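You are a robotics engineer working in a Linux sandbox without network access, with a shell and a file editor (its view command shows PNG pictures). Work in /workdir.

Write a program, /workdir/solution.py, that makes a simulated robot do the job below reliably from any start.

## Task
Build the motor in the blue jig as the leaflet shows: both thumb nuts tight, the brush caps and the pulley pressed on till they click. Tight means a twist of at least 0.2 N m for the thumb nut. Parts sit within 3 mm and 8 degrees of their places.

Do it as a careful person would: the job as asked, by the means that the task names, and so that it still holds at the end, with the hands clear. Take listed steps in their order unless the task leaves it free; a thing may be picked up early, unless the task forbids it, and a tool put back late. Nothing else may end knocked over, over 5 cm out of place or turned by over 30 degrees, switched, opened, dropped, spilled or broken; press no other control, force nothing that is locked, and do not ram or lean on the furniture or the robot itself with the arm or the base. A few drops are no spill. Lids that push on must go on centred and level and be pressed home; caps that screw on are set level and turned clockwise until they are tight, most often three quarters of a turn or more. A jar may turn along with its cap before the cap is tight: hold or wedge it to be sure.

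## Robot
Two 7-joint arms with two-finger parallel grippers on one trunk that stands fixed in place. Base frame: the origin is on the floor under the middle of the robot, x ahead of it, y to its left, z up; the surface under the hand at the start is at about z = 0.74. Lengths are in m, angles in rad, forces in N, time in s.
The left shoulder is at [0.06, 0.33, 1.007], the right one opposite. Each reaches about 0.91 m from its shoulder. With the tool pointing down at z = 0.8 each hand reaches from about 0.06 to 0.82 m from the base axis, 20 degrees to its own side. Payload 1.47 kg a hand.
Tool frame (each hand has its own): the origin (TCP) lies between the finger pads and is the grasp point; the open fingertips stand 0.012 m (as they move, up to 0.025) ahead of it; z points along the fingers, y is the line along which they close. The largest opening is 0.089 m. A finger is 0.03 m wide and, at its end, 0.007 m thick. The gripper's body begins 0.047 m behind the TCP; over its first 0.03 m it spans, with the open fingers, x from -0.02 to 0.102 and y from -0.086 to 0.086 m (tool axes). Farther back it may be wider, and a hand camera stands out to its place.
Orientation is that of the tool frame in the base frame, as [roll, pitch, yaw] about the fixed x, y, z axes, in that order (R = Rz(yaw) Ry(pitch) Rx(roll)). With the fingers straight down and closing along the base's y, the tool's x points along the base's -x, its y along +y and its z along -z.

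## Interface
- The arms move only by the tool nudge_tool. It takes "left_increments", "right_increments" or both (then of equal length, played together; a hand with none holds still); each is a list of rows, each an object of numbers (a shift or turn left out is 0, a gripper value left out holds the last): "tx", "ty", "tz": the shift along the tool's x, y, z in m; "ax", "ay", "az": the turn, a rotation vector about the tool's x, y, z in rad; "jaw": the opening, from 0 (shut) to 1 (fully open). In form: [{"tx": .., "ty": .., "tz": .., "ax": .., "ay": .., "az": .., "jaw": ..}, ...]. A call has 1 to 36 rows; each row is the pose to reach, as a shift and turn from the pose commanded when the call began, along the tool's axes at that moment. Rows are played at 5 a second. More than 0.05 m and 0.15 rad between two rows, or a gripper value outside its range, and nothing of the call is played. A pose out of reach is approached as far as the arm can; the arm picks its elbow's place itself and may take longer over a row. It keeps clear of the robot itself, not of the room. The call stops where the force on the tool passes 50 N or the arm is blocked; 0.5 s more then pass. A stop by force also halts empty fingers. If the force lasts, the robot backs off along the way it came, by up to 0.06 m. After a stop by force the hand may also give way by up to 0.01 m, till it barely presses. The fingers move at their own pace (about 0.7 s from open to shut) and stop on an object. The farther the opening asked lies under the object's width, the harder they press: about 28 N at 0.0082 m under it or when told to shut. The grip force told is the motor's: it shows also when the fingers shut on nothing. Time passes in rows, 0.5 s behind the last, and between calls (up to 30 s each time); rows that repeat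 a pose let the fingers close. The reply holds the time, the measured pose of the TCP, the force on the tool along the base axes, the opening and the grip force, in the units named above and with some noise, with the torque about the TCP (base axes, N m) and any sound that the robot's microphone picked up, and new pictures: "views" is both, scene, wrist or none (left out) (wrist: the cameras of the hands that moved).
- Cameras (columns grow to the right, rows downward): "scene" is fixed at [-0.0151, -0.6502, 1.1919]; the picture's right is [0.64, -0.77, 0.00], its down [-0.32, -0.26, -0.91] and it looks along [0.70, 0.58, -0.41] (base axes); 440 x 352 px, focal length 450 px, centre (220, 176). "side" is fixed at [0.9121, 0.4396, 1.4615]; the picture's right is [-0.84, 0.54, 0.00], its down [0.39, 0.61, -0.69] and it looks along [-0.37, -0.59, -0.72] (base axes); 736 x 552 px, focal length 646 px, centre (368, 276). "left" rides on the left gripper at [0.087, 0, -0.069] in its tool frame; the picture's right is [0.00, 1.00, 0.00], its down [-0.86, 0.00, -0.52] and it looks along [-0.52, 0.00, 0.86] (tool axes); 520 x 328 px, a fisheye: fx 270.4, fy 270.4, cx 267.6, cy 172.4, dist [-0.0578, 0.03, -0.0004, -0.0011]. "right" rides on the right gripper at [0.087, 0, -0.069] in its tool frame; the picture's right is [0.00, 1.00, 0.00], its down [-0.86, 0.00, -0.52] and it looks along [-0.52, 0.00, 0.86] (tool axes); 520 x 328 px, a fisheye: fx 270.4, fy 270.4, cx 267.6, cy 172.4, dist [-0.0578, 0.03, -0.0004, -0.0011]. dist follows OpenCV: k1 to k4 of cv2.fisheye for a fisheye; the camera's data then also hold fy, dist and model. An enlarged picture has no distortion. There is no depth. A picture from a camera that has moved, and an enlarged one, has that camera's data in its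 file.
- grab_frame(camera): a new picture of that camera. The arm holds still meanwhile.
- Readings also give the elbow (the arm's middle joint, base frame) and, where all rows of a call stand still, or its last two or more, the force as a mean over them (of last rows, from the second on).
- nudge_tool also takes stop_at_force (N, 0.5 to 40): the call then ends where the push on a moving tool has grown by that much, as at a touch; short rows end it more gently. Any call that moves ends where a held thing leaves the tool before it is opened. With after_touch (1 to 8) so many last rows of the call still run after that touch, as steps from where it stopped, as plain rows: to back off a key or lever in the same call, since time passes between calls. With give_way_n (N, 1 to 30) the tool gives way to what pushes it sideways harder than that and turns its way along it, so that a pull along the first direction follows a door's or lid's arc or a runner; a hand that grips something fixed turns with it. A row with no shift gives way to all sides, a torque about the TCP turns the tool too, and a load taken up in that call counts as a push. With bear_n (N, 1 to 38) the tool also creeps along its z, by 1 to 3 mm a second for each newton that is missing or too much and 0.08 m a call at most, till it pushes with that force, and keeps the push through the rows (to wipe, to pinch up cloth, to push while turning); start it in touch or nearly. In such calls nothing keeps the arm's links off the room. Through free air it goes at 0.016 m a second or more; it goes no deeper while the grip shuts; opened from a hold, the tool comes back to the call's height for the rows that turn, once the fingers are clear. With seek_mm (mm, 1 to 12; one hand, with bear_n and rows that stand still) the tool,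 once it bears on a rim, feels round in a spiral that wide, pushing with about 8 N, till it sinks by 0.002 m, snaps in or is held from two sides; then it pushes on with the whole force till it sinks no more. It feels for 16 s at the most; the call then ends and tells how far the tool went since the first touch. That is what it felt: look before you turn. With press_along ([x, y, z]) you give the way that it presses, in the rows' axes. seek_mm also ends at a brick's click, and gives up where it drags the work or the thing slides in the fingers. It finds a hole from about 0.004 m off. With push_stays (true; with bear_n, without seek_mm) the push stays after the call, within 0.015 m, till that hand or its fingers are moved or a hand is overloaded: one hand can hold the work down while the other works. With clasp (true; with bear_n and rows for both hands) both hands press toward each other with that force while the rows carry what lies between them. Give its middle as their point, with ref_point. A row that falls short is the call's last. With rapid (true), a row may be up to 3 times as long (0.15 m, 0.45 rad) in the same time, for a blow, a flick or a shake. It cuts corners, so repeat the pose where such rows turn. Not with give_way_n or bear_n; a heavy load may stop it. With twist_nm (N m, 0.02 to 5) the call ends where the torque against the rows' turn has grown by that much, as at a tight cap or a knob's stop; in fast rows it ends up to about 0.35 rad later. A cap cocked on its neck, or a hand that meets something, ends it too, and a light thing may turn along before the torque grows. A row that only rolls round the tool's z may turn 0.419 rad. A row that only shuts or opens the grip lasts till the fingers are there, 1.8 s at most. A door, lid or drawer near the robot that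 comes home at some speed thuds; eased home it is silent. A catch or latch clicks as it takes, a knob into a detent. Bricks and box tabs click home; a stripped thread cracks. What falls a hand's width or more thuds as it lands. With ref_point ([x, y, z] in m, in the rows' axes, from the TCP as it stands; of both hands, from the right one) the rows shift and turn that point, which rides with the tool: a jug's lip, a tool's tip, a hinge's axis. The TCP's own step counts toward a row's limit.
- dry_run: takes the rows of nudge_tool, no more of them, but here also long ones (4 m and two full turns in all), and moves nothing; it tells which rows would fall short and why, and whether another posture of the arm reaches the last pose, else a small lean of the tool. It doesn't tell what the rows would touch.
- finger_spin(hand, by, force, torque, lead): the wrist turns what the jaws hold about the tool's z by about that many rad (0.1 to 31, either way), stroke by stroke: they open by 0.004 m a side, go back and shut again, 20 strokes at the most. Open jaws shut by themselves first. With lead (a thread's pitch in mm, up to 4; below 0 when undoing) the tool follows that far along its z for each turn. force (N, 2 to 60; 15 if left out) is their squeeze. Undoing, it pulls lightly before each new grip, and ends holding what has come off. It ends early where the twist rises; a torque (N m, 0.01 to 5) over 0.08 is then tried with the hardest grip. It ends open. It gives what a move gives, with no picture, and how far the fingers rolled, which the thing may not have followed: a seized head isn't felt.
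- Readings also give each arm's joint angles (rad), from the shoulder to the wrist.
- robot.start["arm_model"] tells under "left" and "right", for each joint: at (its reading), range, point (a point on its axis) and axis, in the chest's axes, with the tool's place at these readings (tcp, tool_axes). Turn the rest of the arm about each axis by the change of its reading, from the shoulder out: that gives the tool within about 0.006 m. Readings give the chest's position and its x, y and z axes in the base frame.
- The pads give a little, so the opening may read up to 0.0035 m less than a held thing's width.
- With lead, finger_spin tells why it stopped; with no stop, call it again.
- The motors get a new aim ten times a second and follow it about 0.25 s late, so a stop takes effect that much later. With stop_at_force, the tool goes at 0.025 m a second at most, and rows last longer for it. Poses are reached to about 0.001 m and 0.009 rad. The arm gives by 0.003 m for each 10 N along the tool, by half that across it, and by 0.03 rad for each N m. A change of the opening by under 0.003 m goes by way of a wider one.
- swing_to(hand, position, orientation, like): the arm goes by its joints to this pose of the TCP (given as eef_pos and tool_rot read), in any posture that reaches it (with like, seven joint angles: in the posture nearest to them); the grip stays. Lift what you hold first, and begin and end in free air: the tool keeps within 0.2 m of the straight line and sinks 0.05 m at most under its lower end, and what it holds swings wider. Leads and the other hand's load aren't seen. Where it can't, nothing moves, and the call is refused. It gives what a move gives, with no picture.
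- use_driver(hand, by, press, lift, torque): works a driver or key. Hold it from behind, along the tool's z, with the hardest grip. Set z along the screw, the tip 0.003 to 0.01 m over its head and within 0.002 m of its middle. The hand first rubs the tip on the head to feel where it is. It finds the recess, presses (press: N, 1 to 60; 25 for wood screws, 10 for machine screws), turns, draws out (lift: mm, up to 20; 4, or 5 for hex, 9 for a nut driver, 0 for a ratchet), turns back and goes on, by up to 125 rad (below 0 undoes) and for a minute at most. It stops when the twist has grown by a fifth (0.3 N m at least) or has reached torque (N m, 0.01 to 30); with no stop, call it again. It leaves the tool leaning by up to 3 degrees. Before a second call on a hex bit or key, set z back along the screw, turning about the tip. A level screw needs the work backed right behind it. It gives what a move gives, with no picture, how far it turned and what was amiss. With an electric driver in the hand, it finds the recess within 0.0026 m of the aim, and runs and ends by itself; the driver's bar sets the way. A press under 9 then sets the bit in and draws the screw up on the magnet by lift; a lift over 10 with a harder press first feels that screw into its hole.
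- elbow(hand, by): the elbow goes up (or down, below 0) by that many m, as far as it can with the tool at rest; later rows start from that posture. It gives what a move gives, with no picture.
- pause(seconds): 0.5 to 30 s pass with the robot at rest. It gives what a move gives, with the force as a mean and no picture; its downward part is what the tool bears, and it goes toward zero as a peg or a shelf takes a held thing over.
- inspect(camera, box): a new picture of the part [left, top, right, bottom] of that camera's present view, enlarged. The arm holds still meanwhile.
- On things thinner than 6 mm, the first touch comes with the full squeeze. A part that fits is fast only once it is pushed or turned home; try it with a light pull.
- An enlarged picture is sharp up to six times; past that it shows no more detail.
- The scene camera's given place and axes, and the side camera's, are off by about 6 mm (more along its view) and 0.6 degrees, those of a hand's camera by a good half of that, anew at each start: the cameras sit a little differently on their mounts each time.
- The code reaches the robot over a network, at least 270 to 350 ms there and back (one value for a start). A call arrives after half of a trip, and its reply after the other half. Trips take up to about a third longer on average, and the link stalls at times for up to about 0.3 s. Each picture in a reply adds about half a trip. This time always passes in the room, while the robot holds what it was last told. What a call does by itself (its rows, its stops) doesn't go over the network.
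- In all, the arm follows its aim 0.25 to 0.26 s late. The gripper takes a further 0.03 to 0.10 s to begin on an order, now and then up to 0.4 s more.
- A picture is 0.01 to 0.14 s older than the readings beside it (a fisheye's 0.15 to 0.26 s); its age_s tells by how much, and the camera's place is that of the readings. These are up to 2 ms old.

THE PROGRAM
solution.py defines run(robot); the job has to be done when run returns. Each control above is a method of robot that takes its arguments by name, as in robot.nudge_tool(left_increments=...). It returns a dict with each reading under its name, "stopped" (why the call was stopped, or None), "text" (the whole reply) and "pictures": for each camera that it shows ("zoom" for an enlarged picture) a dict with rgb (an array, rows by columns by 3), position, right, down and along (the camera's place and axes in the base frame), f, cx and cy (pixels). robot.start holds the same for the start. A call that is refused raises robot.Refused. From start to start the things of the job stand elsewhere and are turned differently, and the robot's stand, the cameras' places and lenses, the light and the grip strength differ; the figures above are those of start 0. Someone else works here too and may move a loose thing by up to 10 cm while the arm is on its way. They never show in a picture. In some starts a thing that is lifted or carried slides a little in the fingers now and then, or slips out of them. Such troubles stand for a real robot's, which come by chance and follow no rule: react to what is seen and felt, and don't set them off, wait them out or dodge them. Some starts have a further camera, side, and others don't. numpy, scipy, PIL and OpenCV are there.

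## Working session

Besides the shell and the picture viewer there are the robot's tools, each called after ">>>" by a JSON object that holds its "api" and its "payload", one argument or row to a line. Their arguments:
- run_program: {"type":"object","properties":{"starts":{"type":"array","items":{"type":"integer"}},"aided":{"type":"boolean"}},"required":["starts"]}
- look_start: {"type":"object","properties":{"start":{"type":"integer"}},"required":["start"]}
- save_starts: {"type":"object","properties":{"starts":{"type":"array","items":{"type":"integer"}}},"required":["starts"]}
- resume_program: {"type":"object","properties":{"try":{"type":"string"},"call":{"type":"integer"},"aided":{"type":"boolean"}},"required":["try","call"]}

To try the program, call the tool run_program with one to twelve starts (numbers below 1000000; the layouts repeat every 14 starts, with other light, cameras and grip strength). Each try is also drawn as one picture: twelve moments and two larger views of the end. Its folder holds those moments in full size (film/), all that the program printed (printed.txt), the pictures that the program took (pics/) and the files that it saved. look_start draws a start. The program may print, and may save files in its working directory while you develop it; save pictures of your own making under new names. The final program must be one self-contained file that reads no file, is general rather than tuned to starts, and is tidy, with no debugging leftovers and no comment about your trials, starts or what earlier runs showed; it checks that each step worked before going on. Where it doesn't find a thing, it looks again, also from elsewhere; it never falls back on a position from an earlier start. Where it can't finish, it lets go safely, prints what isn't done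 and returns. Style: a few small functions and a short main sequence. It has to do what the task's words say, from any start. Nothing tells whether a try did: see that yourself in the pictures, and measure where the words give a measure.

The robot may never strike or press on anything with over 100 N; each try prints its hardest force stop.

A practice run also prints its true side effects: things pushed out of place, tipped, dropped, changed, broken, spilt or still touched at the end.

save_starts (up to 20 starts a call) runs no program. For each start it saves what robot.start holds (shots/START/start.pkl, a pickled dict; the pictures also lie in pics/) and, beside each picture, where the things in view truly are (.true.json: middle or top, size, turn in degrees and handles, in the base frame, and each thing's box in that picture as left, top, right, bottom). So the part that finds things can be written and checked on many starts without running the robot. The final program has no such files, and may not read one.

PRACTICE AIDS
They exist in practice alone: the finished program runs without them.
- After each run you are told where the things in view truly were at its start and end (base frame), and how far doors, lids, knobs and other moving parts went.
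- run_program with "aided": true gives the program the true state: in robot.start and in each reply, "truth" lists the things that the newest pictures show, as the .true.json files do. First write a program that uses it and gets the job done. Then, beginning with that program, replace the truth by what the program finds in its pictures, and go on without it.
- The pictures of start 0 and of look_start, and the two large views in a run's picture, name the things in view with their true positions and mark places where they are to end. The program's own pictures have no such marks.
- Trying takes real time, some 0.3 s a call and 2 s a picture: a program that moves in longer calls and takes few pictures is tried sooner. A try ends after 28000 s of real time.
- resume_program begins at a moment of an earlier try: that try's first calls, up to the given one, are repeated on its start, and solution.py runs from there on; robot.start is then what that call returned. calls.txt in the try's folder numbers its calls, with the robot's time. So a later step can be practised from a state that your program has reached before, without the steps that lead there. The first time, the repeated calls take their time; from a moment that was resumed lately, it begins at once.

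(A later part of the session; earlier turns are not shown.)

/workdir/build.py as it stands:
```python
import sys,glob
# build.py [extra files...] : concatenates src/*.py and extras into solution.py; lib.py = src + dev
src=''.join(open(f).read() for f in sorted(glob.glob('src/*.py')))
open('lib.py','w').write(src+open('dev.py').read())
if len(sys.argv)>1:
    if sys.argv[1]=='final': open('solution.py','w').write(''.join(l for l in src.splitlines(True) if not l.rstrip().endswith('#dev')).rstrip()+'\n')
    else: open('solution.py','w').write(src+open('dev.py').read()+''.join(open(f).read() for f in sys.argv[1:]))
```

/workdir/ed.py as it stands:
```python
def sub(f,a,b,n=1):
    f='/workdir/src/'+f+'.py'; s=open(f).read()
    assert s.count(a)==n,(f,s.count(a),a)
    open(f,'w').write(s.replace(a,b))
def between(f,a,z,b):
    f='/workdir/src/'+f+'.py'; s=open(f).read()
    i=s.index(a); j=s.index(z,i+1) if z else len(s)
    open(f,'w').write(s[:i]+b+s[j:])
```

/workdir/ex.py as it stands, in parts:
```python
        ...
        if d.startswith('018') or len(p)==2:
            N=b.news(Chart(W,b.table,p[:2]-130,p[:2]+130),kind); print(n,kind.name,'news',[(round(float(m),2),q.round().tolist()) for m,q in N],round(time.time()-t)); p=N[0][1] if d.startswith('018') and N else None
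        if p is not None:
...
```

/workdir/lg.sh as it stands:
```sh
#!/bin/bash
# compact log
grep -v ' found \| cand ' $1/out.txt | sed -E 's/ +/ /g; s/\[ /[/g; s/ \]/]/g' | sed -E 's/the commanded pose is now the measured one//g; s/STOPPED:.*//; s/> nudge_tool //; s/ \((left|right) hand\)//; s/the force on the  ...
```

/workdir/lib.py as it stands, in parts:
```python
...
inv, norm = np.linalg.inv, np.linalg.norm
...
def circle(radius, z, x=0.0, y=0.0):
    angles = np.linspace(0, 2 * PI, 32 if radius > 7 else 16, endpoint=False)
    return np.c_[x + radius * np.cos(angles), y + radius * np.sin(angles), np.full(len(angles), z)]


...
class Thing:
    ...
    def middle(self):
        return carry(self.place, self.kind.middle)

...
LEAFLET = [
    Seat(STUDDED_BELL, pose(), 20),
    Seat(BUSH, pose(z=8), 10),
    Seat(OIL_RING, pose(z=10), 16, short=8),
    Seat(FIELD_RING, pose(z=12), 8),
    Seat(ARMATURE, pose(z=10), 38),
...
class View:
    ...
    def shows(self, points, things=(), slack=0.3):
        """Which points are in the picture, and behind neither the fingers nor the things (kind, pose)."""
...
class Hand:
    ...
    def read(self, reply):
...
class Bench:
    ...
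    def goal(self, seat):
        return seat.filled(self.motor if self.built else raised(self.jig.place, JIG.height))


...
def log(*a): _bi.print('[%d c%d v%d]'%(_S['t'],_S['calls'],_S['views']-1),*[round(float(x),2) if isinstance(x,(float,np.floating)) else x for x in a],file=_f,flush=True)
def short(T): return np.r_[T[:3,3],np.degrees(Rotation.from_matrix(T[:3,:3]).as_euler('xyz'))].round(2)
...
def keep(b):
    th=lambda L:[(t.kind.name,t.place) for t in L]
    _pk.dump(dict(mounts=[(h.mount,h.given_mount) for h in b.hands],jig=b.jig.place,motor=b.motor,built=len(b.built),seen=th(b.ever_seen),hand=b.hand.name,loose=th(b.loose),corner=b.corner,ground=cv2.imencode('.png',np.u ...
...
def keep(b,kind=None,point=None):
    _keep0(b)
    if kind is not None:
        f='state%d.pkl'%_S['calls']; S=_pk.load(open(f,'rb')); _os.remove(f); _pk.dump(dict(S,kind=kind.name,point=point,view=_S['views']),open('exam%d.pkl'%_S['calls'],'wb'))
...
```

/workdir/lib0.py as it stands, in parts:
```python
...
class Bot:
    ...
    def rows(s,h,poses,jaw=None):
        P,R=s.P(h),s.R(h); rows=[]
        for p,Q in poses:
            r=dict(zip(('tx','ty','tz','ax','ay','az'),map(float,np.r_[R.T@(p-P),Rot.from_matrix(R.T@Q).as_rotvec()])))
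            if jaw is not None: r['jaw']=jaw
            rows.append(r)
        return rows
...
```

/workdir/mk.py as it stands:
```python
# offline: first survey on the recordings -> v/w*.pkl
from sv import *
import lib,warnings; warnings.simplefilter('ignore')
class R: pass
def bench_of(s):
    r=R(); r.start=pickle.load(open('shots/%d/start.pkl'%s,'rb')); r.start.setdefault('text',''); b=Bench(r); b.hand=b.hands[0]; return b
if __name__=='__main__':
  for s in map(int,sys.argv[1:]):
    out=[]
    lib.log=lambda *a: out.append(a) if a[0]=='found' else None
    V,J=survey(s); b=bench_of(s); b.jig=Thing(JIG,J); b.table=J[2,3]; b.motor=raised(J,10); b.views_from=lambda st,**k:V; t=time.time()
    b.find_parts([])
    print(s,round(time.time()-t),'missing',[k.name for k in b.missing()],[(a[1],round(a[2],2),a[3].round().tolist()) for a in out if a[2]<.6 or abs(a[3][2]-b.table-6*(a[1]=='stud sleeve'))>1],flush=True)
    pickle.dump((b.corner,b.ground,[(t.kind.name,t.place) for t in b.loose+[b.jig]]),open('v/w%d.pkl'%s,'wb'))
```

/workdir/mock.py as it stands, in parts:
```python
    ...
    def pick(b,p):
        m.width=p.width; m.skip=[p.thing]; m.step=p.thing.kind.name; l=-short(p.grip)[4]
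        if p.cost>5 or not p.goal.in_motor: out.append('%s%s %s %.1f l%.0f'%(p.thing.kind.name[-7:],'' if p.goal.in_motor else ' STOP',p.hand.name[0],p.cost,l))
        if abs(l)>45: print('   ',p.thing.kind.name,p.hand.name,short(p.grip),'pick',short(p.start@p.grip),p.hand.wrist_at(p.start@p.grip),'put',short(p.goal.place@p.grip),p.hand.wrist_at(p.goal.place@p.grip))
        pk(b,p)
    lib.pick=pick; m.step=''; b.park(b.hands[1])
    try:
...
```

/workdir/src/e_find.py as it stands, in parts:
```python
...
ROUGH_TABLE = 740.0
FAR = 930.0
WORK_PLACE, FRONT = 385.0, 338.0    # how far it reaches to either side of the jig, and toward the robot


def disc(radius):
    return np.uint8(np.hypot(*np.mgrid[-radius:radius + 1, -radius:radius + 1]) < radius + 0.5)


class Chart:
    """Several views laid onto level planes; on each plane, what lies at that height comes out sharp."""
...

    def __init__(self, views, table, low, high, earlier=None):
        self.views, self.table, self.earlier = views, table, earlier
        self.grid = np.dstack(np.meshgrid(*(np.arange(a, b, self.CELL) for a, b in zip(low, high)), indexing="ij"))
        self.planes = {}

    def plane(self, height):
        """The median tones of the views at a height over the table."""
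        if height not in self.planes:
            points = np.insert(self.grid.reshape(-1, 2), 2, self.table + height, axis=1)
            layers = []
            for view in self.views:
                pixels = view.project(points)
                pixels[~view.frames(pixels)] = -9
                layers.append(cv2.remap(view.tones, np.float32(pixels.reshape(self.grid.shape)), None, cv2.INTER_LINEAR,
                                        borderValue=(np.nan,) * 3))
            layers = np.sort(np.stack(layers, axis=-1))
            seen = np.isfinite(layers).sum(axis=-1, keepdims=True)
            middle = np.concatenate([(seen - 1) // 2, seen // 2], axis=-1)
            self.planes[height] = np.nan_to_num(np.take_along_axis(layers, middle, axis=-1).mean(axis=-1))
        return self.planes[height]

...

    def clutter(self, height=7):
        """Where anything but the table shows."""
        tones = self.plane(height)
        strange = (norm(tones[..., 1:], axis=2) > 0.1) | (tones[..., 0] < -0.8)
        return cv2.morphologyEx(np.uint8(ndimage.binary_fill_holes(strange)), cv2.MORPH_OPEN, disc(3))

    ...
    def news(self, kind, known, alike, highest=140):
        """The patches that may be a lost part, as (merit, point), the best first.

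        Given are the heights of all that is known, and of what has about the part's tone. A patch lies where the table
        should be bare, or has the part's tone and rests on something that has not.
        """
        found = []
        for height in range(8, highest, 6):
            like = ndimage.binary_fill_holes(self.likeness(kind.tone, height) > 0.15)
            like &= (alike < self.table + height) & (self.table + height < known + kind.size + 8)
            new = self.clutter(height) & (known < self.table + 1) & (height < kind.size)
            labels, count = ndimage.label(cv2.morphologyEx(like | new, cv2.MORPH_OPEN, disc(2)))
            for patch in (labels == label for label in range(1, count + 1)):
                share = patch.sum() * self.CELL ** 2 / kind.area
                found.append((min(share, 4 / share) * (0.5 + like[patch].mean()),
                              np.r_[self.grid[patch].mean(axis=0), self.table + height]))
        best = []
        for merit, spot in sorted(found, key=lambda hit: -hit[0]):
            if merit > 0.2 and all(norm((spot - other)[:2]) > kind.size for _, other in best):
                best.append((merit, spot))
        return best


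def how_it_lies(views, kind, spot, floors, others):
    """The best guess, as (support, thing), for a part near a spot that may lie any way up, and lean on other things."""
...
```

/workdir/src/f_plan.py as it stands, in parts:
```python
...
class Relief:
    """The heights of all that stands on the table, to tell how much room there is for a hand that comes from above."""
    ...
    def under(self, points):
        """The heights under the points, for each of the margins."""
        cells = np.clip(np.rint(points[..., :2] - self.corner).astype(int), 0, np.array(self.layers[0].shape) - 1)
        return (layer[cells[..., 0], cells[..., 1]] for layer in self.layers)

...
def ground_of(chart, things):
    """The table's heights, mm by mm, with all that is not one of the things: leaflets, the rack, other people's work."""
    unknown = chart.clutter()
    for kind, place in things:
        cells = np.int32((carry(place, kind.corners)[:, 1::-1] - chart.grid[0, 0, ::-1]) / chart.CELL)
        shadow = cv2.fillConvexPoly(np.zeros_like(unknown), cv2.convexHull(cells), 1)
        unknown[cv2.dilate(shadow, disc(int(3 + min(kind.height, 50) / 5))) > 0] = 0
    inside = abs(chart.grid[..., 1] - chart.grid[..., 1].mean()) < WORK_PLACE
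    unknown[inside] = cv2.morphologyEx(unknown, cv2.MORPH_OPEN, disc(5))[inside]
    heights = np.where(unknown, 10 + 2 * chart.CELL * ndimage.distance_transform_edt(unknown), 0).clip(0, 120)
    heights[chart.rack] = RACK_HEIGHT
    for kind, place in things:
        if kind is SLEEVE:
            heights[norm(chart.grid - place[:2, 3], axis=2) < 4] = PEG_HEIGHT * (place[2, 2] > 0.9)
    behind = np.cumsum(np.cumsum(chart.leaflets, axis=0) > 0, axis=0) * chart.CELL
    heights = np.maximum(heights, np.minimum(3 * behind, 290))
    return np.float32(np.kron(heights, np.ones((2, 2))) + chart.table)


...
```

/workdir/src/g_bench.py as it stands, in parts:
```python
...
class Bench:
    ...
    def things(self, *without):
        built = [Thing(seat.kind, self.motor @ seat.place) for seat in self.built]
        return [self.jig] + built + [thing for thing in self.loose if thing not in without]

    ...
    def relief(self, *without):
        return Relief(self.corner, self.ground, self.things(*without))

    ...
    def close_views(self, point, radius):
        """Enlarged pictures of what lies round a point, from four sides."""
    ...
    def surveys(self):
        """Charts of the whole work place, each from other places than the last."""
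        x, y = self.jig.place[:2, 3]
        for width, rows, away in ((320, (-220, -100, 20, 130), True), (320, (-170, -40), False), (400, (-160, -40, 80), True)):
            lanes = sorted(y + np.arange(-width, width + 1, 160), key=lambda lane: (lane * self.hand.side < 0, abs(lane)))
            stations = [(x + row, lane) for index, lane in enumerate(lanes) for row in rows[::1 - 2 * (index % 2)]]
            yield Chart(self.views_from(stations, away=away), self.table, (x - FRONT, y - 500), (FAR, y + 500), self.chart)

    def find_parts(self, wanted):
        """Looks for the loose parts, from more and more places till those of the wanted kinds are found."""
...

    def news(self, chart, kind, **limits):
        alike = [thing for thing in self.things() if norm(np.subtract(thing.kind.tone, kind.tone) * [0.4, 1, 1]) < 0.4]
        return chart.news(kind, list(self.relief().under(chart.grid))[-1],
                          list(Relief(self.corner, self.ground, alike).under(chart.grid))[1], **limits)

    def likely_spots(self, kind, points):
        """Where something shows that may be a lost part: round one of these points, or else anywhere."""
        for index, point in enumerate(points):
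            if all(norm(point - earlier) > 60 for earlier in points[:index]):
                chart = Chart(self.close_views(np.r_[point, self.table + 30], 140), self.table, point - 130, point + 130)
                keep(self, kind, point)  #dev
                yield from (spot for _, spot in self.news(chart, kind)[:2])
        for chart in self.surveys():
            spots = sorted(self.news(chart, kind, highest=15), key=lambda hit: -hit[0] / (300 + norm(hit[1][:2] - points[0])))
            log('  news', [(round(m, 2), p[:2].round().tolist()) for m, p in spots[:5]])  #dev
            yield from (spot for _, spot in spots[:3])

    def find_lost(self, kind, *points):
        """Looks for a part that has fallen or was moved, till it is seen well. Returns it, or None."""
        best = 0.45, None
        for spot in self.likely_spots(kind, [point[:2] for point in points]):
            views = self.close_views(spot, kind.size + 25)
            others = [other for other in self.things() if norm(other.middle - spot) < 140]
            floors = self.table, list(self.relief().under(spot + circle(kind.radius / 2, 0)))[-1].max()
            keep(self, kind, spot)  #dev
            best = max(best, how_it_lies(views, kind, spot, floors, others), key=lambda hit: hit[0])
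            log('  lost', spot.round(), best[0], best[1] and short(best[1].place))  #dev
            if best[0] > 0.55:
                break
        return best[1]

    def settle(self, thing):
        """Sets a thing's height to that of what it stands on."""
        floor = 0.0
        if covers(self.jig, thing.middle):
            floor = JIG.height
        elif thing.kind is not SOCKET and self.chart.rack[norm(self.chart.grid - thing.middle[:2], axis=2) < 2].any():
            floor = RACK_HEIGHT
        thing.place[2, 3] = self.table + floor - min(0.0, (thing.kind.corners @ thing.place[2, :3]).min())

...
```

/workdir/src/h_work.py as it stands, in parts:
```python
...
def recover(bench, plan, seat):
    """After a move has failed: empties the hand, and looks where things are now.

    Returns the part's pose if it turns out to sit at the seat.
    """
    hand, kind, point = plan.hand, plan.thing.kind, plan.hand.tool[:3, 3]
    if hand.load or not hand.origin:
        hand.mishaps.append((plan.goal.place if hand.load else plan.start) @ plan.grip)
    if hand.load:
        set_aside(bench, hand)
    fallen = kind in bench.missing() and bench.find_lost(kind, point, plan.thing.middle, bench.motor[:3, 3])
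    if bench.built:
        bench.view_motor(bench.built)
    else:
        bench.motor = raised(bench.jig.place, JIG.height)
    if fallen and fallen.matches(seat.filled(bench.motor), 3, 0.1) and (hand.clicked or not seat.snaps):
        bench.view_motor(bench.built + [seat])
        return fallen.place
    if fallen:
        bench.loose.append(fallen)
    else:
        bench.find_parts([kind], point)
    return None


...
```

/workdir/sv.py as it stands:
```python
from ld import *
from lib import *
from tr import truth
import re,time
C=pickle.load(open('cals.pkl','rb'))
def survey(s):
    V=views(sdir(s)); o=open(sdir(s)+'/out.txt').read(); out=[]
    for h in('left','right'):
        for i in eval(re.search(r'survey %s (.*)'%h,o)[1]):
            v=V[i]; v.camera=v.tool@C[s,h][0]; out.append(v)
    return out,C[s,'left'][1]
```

View /workdir/v/a.png

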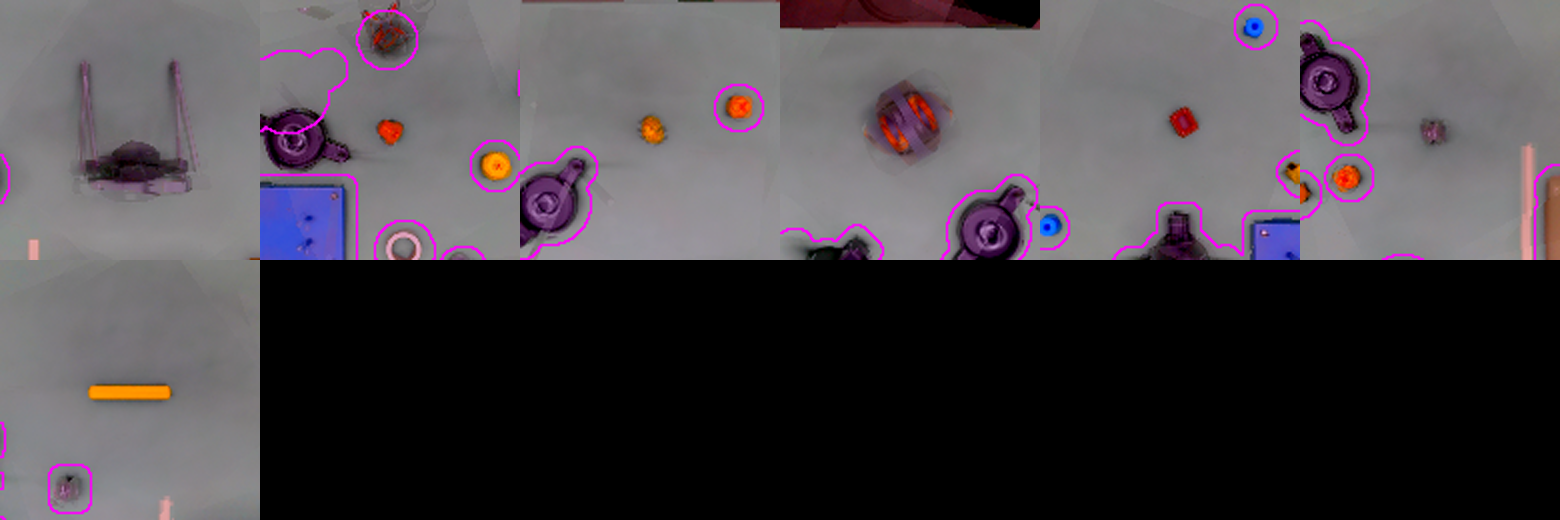

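```bash
cd /workdir && export OMP_NUM_THREADS=1 && cat > t.py <<'E'
from ed import *
f='src/e_find.py'
sub(f,'''earlier=None):
        self.views, self.table, self.earlier = views, table, earlier''','''earlier=None, quorum=1):
        self.views, self.table, self.earlier, self.quorum = views, table, earlier, quorum''')
sub(f,'''"""The median tones of the views at a height over the table."""''','''"""The median tones of the views at a height over the table; those of the table where too few views reach."""''')
sub(f,'''            self.planes[height] = np.nan_to_num(np.take_along_axis(layers, middle, axis=-1).mean(axis=-1))
''','''            self.planes[height] = np.where(seen < self.quorum, 0, np.take_along_axis(layers, middle, -1)).mean(axis=-1)
''')
sub(f,'''    def clutter(self, height=7):
        """Where anything but the table shows."""
        tones = self.plane(height)
''','''    def strange(self, height):
        """Where anything but the table shows, however faintly."""
        return norm(self.plane(height) * [0.2, 1, 1], axis=2) > 0.07

    def clutter(self):
        """Where something clearly stands on the table."""
        tones = self.plane(7)
''')
sub(f,'''            new = self.clutter(height) & (known < self.table + 1) & (height < kind.size)
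            labels, count = ndimage.label(cv2.morphologyEx(like | new, cv2.MORPH_OPEN, disc(2)))
''','''            new = ndimage.binary_fill_holes(self.strange(height) & (known < self.table + TAPE / 2) & (height < kind.size))
            labels, count = ndimage.label(cv2.morphologyEx(np.uint8(like | new), cv2.MORPH_OPEN, disc(2)))
''')
sub(f,'''(0.5 + like[patch].mean()),''','''(like[patch].mean() + new[patch].mean()),''')
sub(f,'''FAR = 930.0
''','''FAR = 930.0
TAPE = 0.4                          # the height given to what is only a mark on the table
''')
f='src/f_plan.py'
sub(f,'''    unknown = chart.clutter()
    for kind''','''    unknown, marked = chart.clutter(), chart.strange(0)
    for kind''')
sub(f,'''        unknown[cv2.dilate(shadow, disc(int(3 + min(kind.height, 50) / 5))) > 0] = 0
''','''        shadow = cv2.dilate(shadow, disc(int(3 + min(kind.height, 50) / 5))) > 0
        unknown[shadow] = marked[shadow] = 0
''')
sub(f,'''distance_transform_edt(unknown), 0).clip''','''distance_transform_edt(unknown), TAPE * marked).clip''')
f='src/g_bench.py'
between(f,'''    def news(self, chart''','''    def settle''','''    def news(self, chart, kind, **limits):
        alike = [thing for thing in self.things() if norm(np.subtract(thing.kind.tone, kind.tone) * [0.3, 1, 1]) < 0.4]
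        return chart.news(kind, list(self.relief().under(chart.grid))[2],
                          list(Relief(self.corner, self.ground, alike).under(chart.grid))[1], **limits)

    def likely_spots(self, kind, points):
        """Batches of places where something shows that may be a lost part: round these points, or else anywhere."""
        for index, point in enumerate(points):
            if all(norm(point - earlier) > 60 for earlier in points[:index]):
                views = self.close_views(np.r_[point, self.table + 30], 140)
                keep(self, kind, point)  #dev
                yield self.news(Chart(views, self.table, np.maximum(point - 130, self.corner), point + 130, quorum=3), kind)[:2]
        for chart in self.surveys():
            yield self.news(chart, kind, highest=15)[:3]

    def examine(self, kind, spot):
        """Looks at a spot from all sides. Returns the best guess of how such a part lies there, as (support, thing)."""
        views = self.close_views(spot, kind.size + 25)
        others = [other for other in self.things() if norm(other.middle - spot) < 140]
        floors = self.table, list(self.relief().under(spot + circle(kind.radius / 2, 0)))[-1].max()
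        keep(self, kind, spot)  #dev
        return how_it_lies(views, kind, spot, floors, others)

    def find_lost(self, kind, *points):
        """Looks for a part that has fallen or was moved, till it is seen well. Returns it, or None."""
        best, found = 0.45, None
        for spots in self.likely_spots(kind, [point[:2] for point in points]):
            log('  news', [(round(float(m), 2), p.round().tolist()) for m, p in spots])  #dev
            for merit, spot in spots:
                weight = min(merit, 1.0) ** 0.2
                if 0.75 * weight > best:
                    support, thing = self.examine(kind, spot)
                    log('  lost', support, thing and (thing.middle.round(), round(np.degrees(np.arccos(np.clip(thing.place[2, 2], -1, 1))))))  #dev
                    best, found = max((best, found), (support * weight, thing), key=lambda hit: hit[0])
            if best > 0.55:
                break
        return found

''')
sub('src/h_work.py','bench.find_parts([kind], point)','bench.find_parts([kind])')
E
cat ed.py; python3 t.py && sed -i 's/Chart(W,b.table,p\[:2\]-130,p\[:2\]+130)/Chart(W,b.table,np.maximum(p[:2]-130,[b.jig.place[0,3]-FRONT,-999]),p[:2]+130,quorum=3)/' ex.py && python3 build.py && grep -n "def settle" -B3 src/g_bench.py | head; python3 ex.py 018_start37 018_start38 018_start40 018_start17
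```

```text
def sub(f,a,b,n=1):
    f='/workdir/src/'+f+'.py'; s=open(f).read()
    assert s.count(a)==n,(f,s.count(a),a)
    open(f,'w').write(s.replace(a,b))
def between(f,a,z,b):
    f='/workdir/src/'+f+'.py'; s=open(f).read()
    i=s.index(a); j=s.index(z,i+1) if z else len(s)
    open(f,'w').write(s[:i]+b+s[j:])
43 studded end bell news [(2.19, [261.0, 503.0, 820.0]), (1.74, [406.0, 451.0, 766.0]), (1.11, [475.0, 536.0, 814.0]), (0.69, [252.0, 396.0, 802.0]), (0.22, [492.0, 408.0, 784.0])] 1
43    lies 0.0 None [0.17, 0.12, 0.13, 0.15, 0.14, 0.14] 14
53 bronze bush news [(1.05, [466.0, 117.0, 748.0]), (0.27, [482.0, 30.0, 748.0])] 1
53    lies 0.8 (array([466., 116., 750.]), 72, array([0.47, 0.83])) [0.8, 0.56, 0.55, 0.47, 0.54, 0.43] 13
43 thumb nut news [(1.42, [399.0, -54.0, 754.0])] 1
43    lies 0.61 (array([400., -55., 752.]), 92, array([-0.46,  0.89])) [0.61, 0.52, 0.5, 0.42, 0.47, 0.4] 11
50 field ring news [(0.98, [259.0, -236.0, 772.0]), (0.46, [363.0, -238.0, 772.0])] 0
50    lies 0.0 None [0.2, 0.2, 0.23, 0.24] 6
43 brush cap news [(1.09, [472.0, -130.0, 748.0])] 0
43    lies 0.96 (array([ 471., -130.,  748.]), 180, array([ 0., -0.])) [0.92, 0.8, 0.81, 0.94, 0.63, 0.64] 12
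43 pulley news [(1.66, [421.0, 94.0, 754.0]), (0.73, [401.0, 111.0, 778.0]), (0.69, [531.0, 321.0, 796.0])] 1
43    lies 0.56 (array([423.,  98., 748.]), 175, array([-0.06, -0.07])) [0.47, 0.0, 0.54, 0.0, 0.54, 0.61] 4
50 stud sleeve news [(2.51, [375.0, 262.0, 748.0]), (0.96, [494.0, 348.0, 778.0]), (0.57, [247.0, 199.0, 778.0]), (0.48, [432.0, 143.0, 778.0]), (0.35, [494.0, 144.0, 772.0])] 1
50    lies 0.95 (array([375., 262., 747.]), 90, array([0., 1.])) [0.95, 0.94, 0.28, 0.29] 11Traceback (most recent call last):
  File "/workdir/t.py", line 3, in <module>
    sub(f,'''earlier=None):
    ~~~^^^^^^^^^^^^^^^^^^^^
            self.views, self.table, self.earlier = views, table, earlier''','''earlier=None, quorum=1):
            ^^^^^^^^^^^^^^^^^^^^^^^^^^^^^^^^^^^^^^^^^^^^^^^^^^^^^^^^^^^^^^^^^^^^^^^^^^^^^^^^^^^^^^^^^^^
            self.views, self.table, self.earlier, self.quorum = views, table, earlier, quorum''')
            ^^^^^^^^^^^^^^^^^^^^^^^^^^^^^^^^^^^^^^^^^^^^^^^^^^^^^^^^^^^^^^^^^^^^^^^^^^^^^^^^^^^^^
  File "/workdir/ed.py", line 2, in sub
    f='/workdir/src/'+f+'.py'; s=open(f).read()
                                 ~~~~^^^
FileNotFoundError: [Errno 2] No such file or directory: '/workdir/src/src/e_find.py.py'
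```

```bash
cd /workdir && export OMP_NUM_THREADS=1 && sed -i -E "s#'src/([a-z_]+)\.py'#'\1'#g" t.py && python3 t.py && sed -i 's/Chart(W,b.table,p\[:2\]-130,p\[:2\]+130)/Chart(W,b.table,np.maximum(p[:2]-130,[b.jig.place[0,3]-FRONT,-999]),p[:2]+130,quorum=3)/' ex.py && python3 build.py && python3 ex.py 018_start37 018_start38 018_start40 018_start17
```

```text
43 studded end bell news [(2.96, [405.0, 452.0, 760.0]), (2.68, [263.0, 451.0, 820.0]), (0.97, [487.0, 457.0, 796.0])] 1
43    lies 0.82 (array([357., 450., 758.]), 104, array([-0.97, -0.02])) [0.82, 0.41, 0.59, 0.34, 0.47, 0.26] 16
53 bronze bush news [(2.03, [467.0, 117.0, 748.0]), (0.42, [344.0, 121.0, 748.0]), (0.41, [480.0, 30.0, 748.0]), (0.24, [352.0, 94.0, 748.0])] 0
53    lies 0.8 (array([466., 116., 750.]), 72, array([0.47, 0.83])) [0.81, 0.56, 0.8, 0.56, 0.54, 0.51] 11
43 thumb nut news [(2.08, [399.0, -54.0, 754.0])] 0
43    lies 0.61 (array([400., -55., 752.]), 92, array([-0.46,  0.89])) [0.61, 0.51, 0.48, 0.44, 0.48, 0.39] 9
50 field ring news [(1.19, [362.0, -239.0, 748.0]), (0.29, [279.0, -236.0, 772.0])] 0
50    lies 0.64 (array([ 364., -238.,  768.]), 89, array([-0.51,  0.86])) [0.62, 0.64, 0.44, 0.46] 7
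43 brush cap news [(2.09, [471.0, -131.0, 748.0])] 0
43    lies 0.96 (array([ 471., -130.,  748.]), 180, array([ 0., -0.])) [0.92, 0.8, 0.81, 0.94, 0.68, 0.66] 11
43 pulley news [(2.16, [521.0, 294.0, 754.0]), (1.8, [472.0, 203.0, 748.0]), (1.09, [423.0, 96.0, 760.0]), (0.49, [401.0, 111.0, 778.0]), (0.35, [523.0, 321.0, 778.0])] 0
43    lies 0.22 (array([526., 299., 759.]), 98, array([-0.82, -0.56])) [0.22, 0.22, 0.13, 0.12, 0.14, 0.14] 7
50 stud sleeve news [(2.63, [375.0, 263.0, 748.0]), (0.38, [492.0, 297.0, 748.0])] 0
50    lies 0.95 (array([375., 262., 747.]), 90, array([0., 1.])) [0.95, 0.94, 0.22, 0.26] 9
```

```bash
cd /workdir && export OMP_NUM_THREADS=1 && cat > t.py <<'E'
from ed import *
between('e_find','''            like &= (alike''','''            for patch''','''            bare, z = known < self.table + TAPE / 2, self.table + height
            new = ndimage.binary_fill_holes(self.strange(height) & bare & (height < min(kind.size, 20)))
            perched = like & ~bare & (alike < z) & (z < known + kind.size + 8)
            labels, count = ndimage.label(cv2.morphologyEx(np.uint8(new | perched), cv2.MORPH_OPEN, disc(2)))
''')
E
python3 t.py; python3 build.py && python3 ex.py 018_start37 018_start38 018_start40 018_start17 | grep news & cd /workdir; sleep 3; OMP_NUM_THREADS=1 python3 mk.py 0 1 2 3 4 5 6; wait
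```

```text
0 17 missing [] []
1 16 missing [] [('armature', np.float64(0.66), [535.0, -48.0, 749.0, 0.0, 0.0, 0.0])]
2 17 missing [] []
3 20 missing [] []
43 studded end bell news [(1.97, [394.0, 447.0, 754.0]), (0.41, [327.0, 495.0, 748.0])] 0
53 bronze bush news [(2.03, [467.0, 117.0, 748.0]), (0.42, [344.0, 121.0, 748.0]), (0.41, [480.0, 30.0, 748.0]), (0.24, [352.0, 94.0, 748.0])] 0
43 thumb nut news [(2.08, [399.0, -54.0, 754.0])] 0
50 field ring news [(1.19, [362.0, -239.0, 748.0])] 1
43 brush cap news [(2.09, [471.0, -131.0, 748.0])] 1
43 pulley news [(2.16, [521.0, 294.0, 754.0]), (1.8, [472.0, 203.0, 748.0]), (1.09, [423.0, 96.0, 760.0]), (0.49, [401.0, 111.0, 778.0]), (0.35, [523.0, 321.0, 778.0])] 1
50 stud sleeve news [(2.63, [375.0, 263.0, 748.0]), (0.38, [492.0, 297.0, 748.0])] 1
4 18 missing [] [('pulley', np.float64(0.59), [819.0, 220.0, 739.0, 0.0, 0.0, 0.0])]
5 18 missing [] [('armature', np.float64(0.67), [580.0, 44.0, 750.0, 0.0, 0.0, 0.0])]
6 17 missing [] []
```

```bash
cd /workdir && export OMP_NUM_THREADS=1 && (python3 mk.py 7 8 9 10 11 12 13 > o1 &  python3 mock.py 0 1 2 3 4 5 6 > o2; wait); cat o1; grep -v '^   ' o2
```

```text
7 20 missing [] [('armature', np.float64(0.54), [737.0, 194.0, 757.0, -34.0, 90.0, 0.0])]
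8 16 missing [] []
9 21 missing [] []
10 16 missing [] [('top end bell', np.float64(0.58), [521.0, -320.0, 739.0, 0.0, 0.0, 45.0]), ('thrust collar', np.float64(0.59), [811.0, -298.0, 739.0, 0.0, 0.0, 0.0])]
11 15 missing [] []
12 16 missing [] []
13 18 missing [] []
0 cpu 30 t 760 calls 232 pics 96 rmature l 8.5 l40;  sleeve l 5.4 l10; il ring l 7.2 l10; rtridge r 9.1 l30; rtridge STOP r 5.9 l30; ush cap r 5.2 l-0 set()
1 cpu 33 t 756 calls 234 pics 97 rmature STOP l 2.6 l-0; il ring r 6.2 l10; ze bush l 6.0 l10; ush cap r 6.1 l-0; ush cap r 6.6 l-0 set()Traceback (most recent call last):
  File "/workdir/mock.py", line 50, in <module>
    for seat in LEAFLET: lib.fit_part(b,seat)
                         ~~~~~~~~~~~~^^^^^^^^
  File "/workdir/lib.py", line 1585, in fit_part
    place = bring_part(bench, seat)
  File "/workdir/lib.py", line 1571, in bring_part
    set_down(bench, plan.hand, plan.goal)
    ~~~~~~~~^^^^^^^^^^^^^^^^^^^^^^^^^^^^^
  File "/workdir/lib.py", line 1500, in set_down
    if thing := thing if thing.upright and not seat.short else bench.find_lost(seat.kind, thing.middle):
                                                               ~~~~~~~~~~~~~~~^^^^^^^^^^^^^^^^^^^^^^^^^
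  File "/workdir/lib.py", line 1245, in find_lost
    for spots in self.likely_spots(kind, [point[:2] for point in points]):
                 ~~~~~~~~~~~~~~~~~^^^^^^^^^^^^^^^^^^^^^^^^^^^^^^^^^^^^^^^
  File "/workdir/lib.py", line 1230, in likely_spots
    yield self.news(Chart(views, self.table, np.maximum(point - 130, self.corner), point + 130, quorum=3), kind)[:2]
          ~~~~~~~~~^^^^^^^^^^^^^^^^^^^^^^^^^^^^^^^^^^^^^^^^^^^^^^^^^^^^^^^^^^^^^^^^^^^^^^^^^^^^^^^^^^^^^^^^^^^^^
  File "/workdir/lib.py", line 1221, in news
    return chart.news(kind, list(self.relief().under(chart.grid))[2],
           ~~~~~~~~~~^^^^^^^^^^^^^^^^^^^^^^^^^^^^^^^^^^^^^^^^^^^^^^^^
                      list(Relief(self.corner, self.ground, alike).under(chart.grid))[1], **limits)
                      ^^^^^^^^^^^^^^^^^^^^^^^^^^^^^^^^^^^^^^^^^^^^^^^^^^^^^^^^^^^^^^^^^^^^^^^^^^^^^
  File "/workdir/lib.py", line 796, in news
    like = ndimage.binary_fill_holes(self.likeness(kind.tone, height) > 0.15)
                                     ~~~~~~~~~~~~~^^^^^^^^^^^^^^^^^^^
  File "/workdir/lib.py", line 722, in likeness
    return np.exp(-0.5 * norm((self.plane(height) - tone) / (np.abs(tone) * 0.2 + [0.3, 0.04, 0.05]), axis=2) ** 2)
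                               ~~~~~~~~~~^^^^^^^^
  File "/workdir/lib.py", line 711, in plane
    pixels = view.project(points)
             ^^^^^^^^^^^^
AttributeError: 'V' object has no attribute 'project'
```

```bash
cd /workdir && export OMP_NUM_THREADS=1 && python3 -c "
from ed import *
sub('h_work','thing.upright and not seat.short','thing.upright and seat.short < 2')" && python3 build.py && (python3 mock.py 8 9 10 11 12 13 > o1 2>&1 &  python3 mock.py 2 3 4 5 6 7 > o2 2>&1; wait); cat o2 o1 | grep -v '^   '
```

```text
2 cpu 30 t 728 calls 231 pics 96 rmature r 5.8 l20;  sleeve l 5.5 l10;  sleeve l 5.2 l10; il ring l 6.9 l10; ush cap r 6.3 l-0; ush cap STOP r 5.7 l20; ush cap r 5.2 l-0 set()
3 cpu 30 t 758 calls 235 pics 96 rtridge STOP r 2.0 l-0;  collar r 7.5 l-0; il ring l 7.5 l20; ush cap r 5.9 l-0; ush cap l 5.7 l-0 set()
4 cpu 32 t 767 calls 242 pics 99  washer r 6.7 l10; rtridge STOP r 2.3 l-0; ush cap r 5.5 l-0; ush cap r 6.2 l-0; pulley STOP l 5.5 l20 set()
5 cpu 29 t 718 calls 227 pics 97 rmature STOP l 2.3 l-0;  washer l 6.0 l10; umb nut r 6.7 l20; ush cap r 6.7 l-0; ush cap r 6.6 l-0 set()
6 cpu 27 t 705 calls 222 pics 93 il ring l 6.9 l20; ze bush l 6.5 l20; ush cap r 5.8 l-0; ush cap r 8.7 l10 set()
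Traceback (most recent call last):
  File "/workdir/mock.py", line 50, in <module>
  File "/workdir/lib.py", line 1585, in fit_part
  File "/workdir/lib.py", line 1571, in bring_part
  File "/workdir/lib.py", line 1500, in set_down
  File "/workdir/lib.py", line 1245, in find_lost
  File "/workdir/lib.py", line 1230, in likely_spots
  File "/workdir/lib.py", line 1221, in news
  File "/workdir/lib.py", line 796, in news
  File "/workdir/lib.py", line 722, in likeness
  File "/workdir/lib.py", line 711, in plane
AttributeError: 'V' object has no attribute 'project'
8 cpu 26 t 715 calls 223 pics 93  sleeve l 5.4 l10; il ring l 7.1 l10;  washer r 6.1 l10; ush cap r 6.1 l-0; ush cap r 7.1 l-0 set()
9 cpu 25 t 730 calls 226 pics 93 il ring l 7.2 l20; ze bush r 5.2 l-0;  washer r 6.6 l10; rtridge l 8.7 l20; ush cap r 5.4 l-0; ush cap r 5.2 l-0 set()
10 cpu 27 t 715 calls 227 pics 96  collar r 7.5 l20;  sleeve r 6.2 l20;  sleeve r 6.8 l20; il ring l 9.5 l30; ze bush r 6.4 l20; rtridge STOP r 4.2 l-0; ush cap r 5.1 l-0; ush cap r 6.0 l-0 set()
11 cpu 31 t 749 calls 236 pics 99  collar l 5.7 l-0;  sleeve l 5.5 l10;  sleeve l 5.2 l10; il ring l 6.7 l10; rtridge STOP r 2.2 l-0; rtridge STOP r 3.8 l-10; ush cap r 5.1 l-0; ush cap r 6.6 l-0 set()
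12 cpu 31 t 777 calls 242 pics 99 rmature l 6.0 l20;  sleeve l 5.5 l10;  sleeve l 5.3 l10; il ring r 8.6 l30; umb nut r 5.0 l-0; rtridge STOP l 9.6 l50; ush cap r 6.0 l-0; ush cap STOP r 6.5 l30; ush cap l 5.8 l-0 set()
13 cpu 31 t 758 calls 237 pics 96  washer STOP r 2.6 l-0;  collar r 7.9 l-10; il ring l 6.1 l10; ush cap r 5.9 l-0; ush cap r 6.4 l-0 set()
```

```bash
cd /workdir && export OMP_NUM_THREADS=1 && python3 - <<'E'
s=open('mock.py').read()
s=s.replace("    lib.pick=pick;","    b.find_lost=lambda kind,*a:(out.append('FIND'),Thing(kind,m.goal.place))[1]\n    lib.pick=pick;").replace("m.width=p.width;","m.width=p.width; m.goal=p.goal;").replace("'put',short(p.goal.place@p.grip)","'goal',short(p.goal.place),p.goal.short,'put',short(p.goal.place@p.grip)")
open('mock.py','w').write(s)
E
python3 mock.py 7 12; grep STEP runs/017_start49/out.txt | grep arma
```

```text
    armature left [-13.16   0.    32.68  -0.   -80.   180.  ] pick [764.31 211.78 769.67 180.   -10.    33.69] 0.7543219932150489 goal [434.11 112.18 756.51  90.    90.     0.  ] 0.0 put [434.11  79.5  769.67 180.   -10.   -90.  ] -0.9807630344748626
    armature left [-13.25   0.    80.21 180.   -70.     0.  ] pick [434.11  31.96 769.76 180.    20.   -90.  ] -0.8980926628090025 goal [564.11 -94.82 759.31   0.     0.     0.02] 0.0 put [550.86 -94.83 839.53 180.   -70.     0.02] 0.7137582427218554
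7 cpu 40 t 758 calls 238 pics 99 rmature STOP l 2.8 l80; FIND; rmature l 8.1 l70;  sleeve l 5.5 l10;  sleeve l 5.2 l10; rtridge STOP r 3.6 l-0; ush cap r 6.1 l-0; ush cap r 8.2 l10 set()
    brush cartridge left [ -0.    -9.4   39.56 180.   -50.    90.  ] pick [731.38  19.28 778.93 180.   -50.   -73.91] -0.8564380709913535 goal [468.09   1.37 739.38   0.     0.   180.  ] 0.0 put [468.09  10.78 778.93 180.   -50.   -90.  ] -0.9070678757587225
12 cpu 27 t 777 calls 242 pics 99 rmature l 6.0 l20;  sleeve l 5.5 l10;  sleeve l 5.3 l10; il ring r 8.6 l30; umb nut r 5.0 l-0; rtridge STOP l 9.6 l50; ush cap r 6.0 l-0; ush cap STOP r 6.5 l30; ush cap l 5.8 l-0 set()
[305 c139 v52] STEP armature left 2.56 grip [-13.16  32.68 -80.   180.  ] from [738. 194. 757. -34.  90.   0.] to [321. 115. 757.  30.  90.   0.] real 385
[353 c154 v55] STEP armature right 7.86 grip [-13.25  80.21 -70.     0.  ] from [321. 115. 757.  30.  90.   0.] to [564. -94. 760.   0.   0.  -1.] real 425
```

```bash
cd /workdir && export OMP_NUM_THREADS=1 && cat > x_drop.py <<'E'

# ---- development: some parts are let go on the way
_STEPS=20; _P=[0.3]*20; _ROWS=42
_run0,_pick0=run,pick
def run(robot):
    global pick
    rng=np.random.default_rng(int(robot.start['pictures']['scene']['rgb'].sum())); D=dict(left=None,done=set())
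    del LEAFLET[_STEPS:]; drop=rng.random(20)<_P
    def pick(b,p):
        D['left']=None; n=len(b.built)
        if drop[n] and n not in D['done'] and p.goal.in_motor and p.thing.upright:
            D['done'].add(n); D.update(left=int(rng.integers(2,_ROWS)),w=p.width,calls=0,hand=p.hand)
        _pick0(b,p)
    class R:
        start,Refused=robot.start,robot.Refused
        def __getattr__(s,n): return getattr(robot,n)
        def nudge_tool(s,**k):
            key=[q for q in k if q.endswith('increments')][0]; rows=k[key]
            if D['left'] is not None and D['hand'].load:
                D['calls']+=1
                if D['left']<len(rows) or len(k)>1:
                    i=max(0,min(D['left'],len(rows)-2,32)) if len(k)==1 else 0; D['left']=None
                    k={key:rows[:i]+[dict(r,jaw=min(1,(D['w']+14)/88.7)) for r in rows[i:i+2]]+[dict(rows[i+1],jaw=0)]*2}
                    log('DROP row',i,'of',len(rows),'call',D['calls'])
                else: D['left']-=len(rows)
            return robot.nudge_tool(**k)
    _run0(R())
E
cat > ev.sh <<'E'
#!/bin/bash
# events only
for d in "$@"; do echo "== $d"; ./lg.sh runs/$d | awk '/STEP/{s=$0; if(t>0){print s; t--; s=""}} /DROP|TROUBLE|REFUSED|Traceback|Error|cramped/{if(s!="")print s; s=""; print; t=1} / news | lost |missing \[..*\]/{print; t=1}' | grep -v "missing \['studded end bell', 'top" | sed -E 's/ real [0-9]+//; s/\.0([],])/\1/g; s/\. / /g; s/\.\]/]/g; s/array//' | cut -c1-190; tail -n1 runs/$d/printed.txt | cut -c1-110; done
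E
chmod +x ev.sh; python3 build.py x_drop.py
```

```text
(no output)
```

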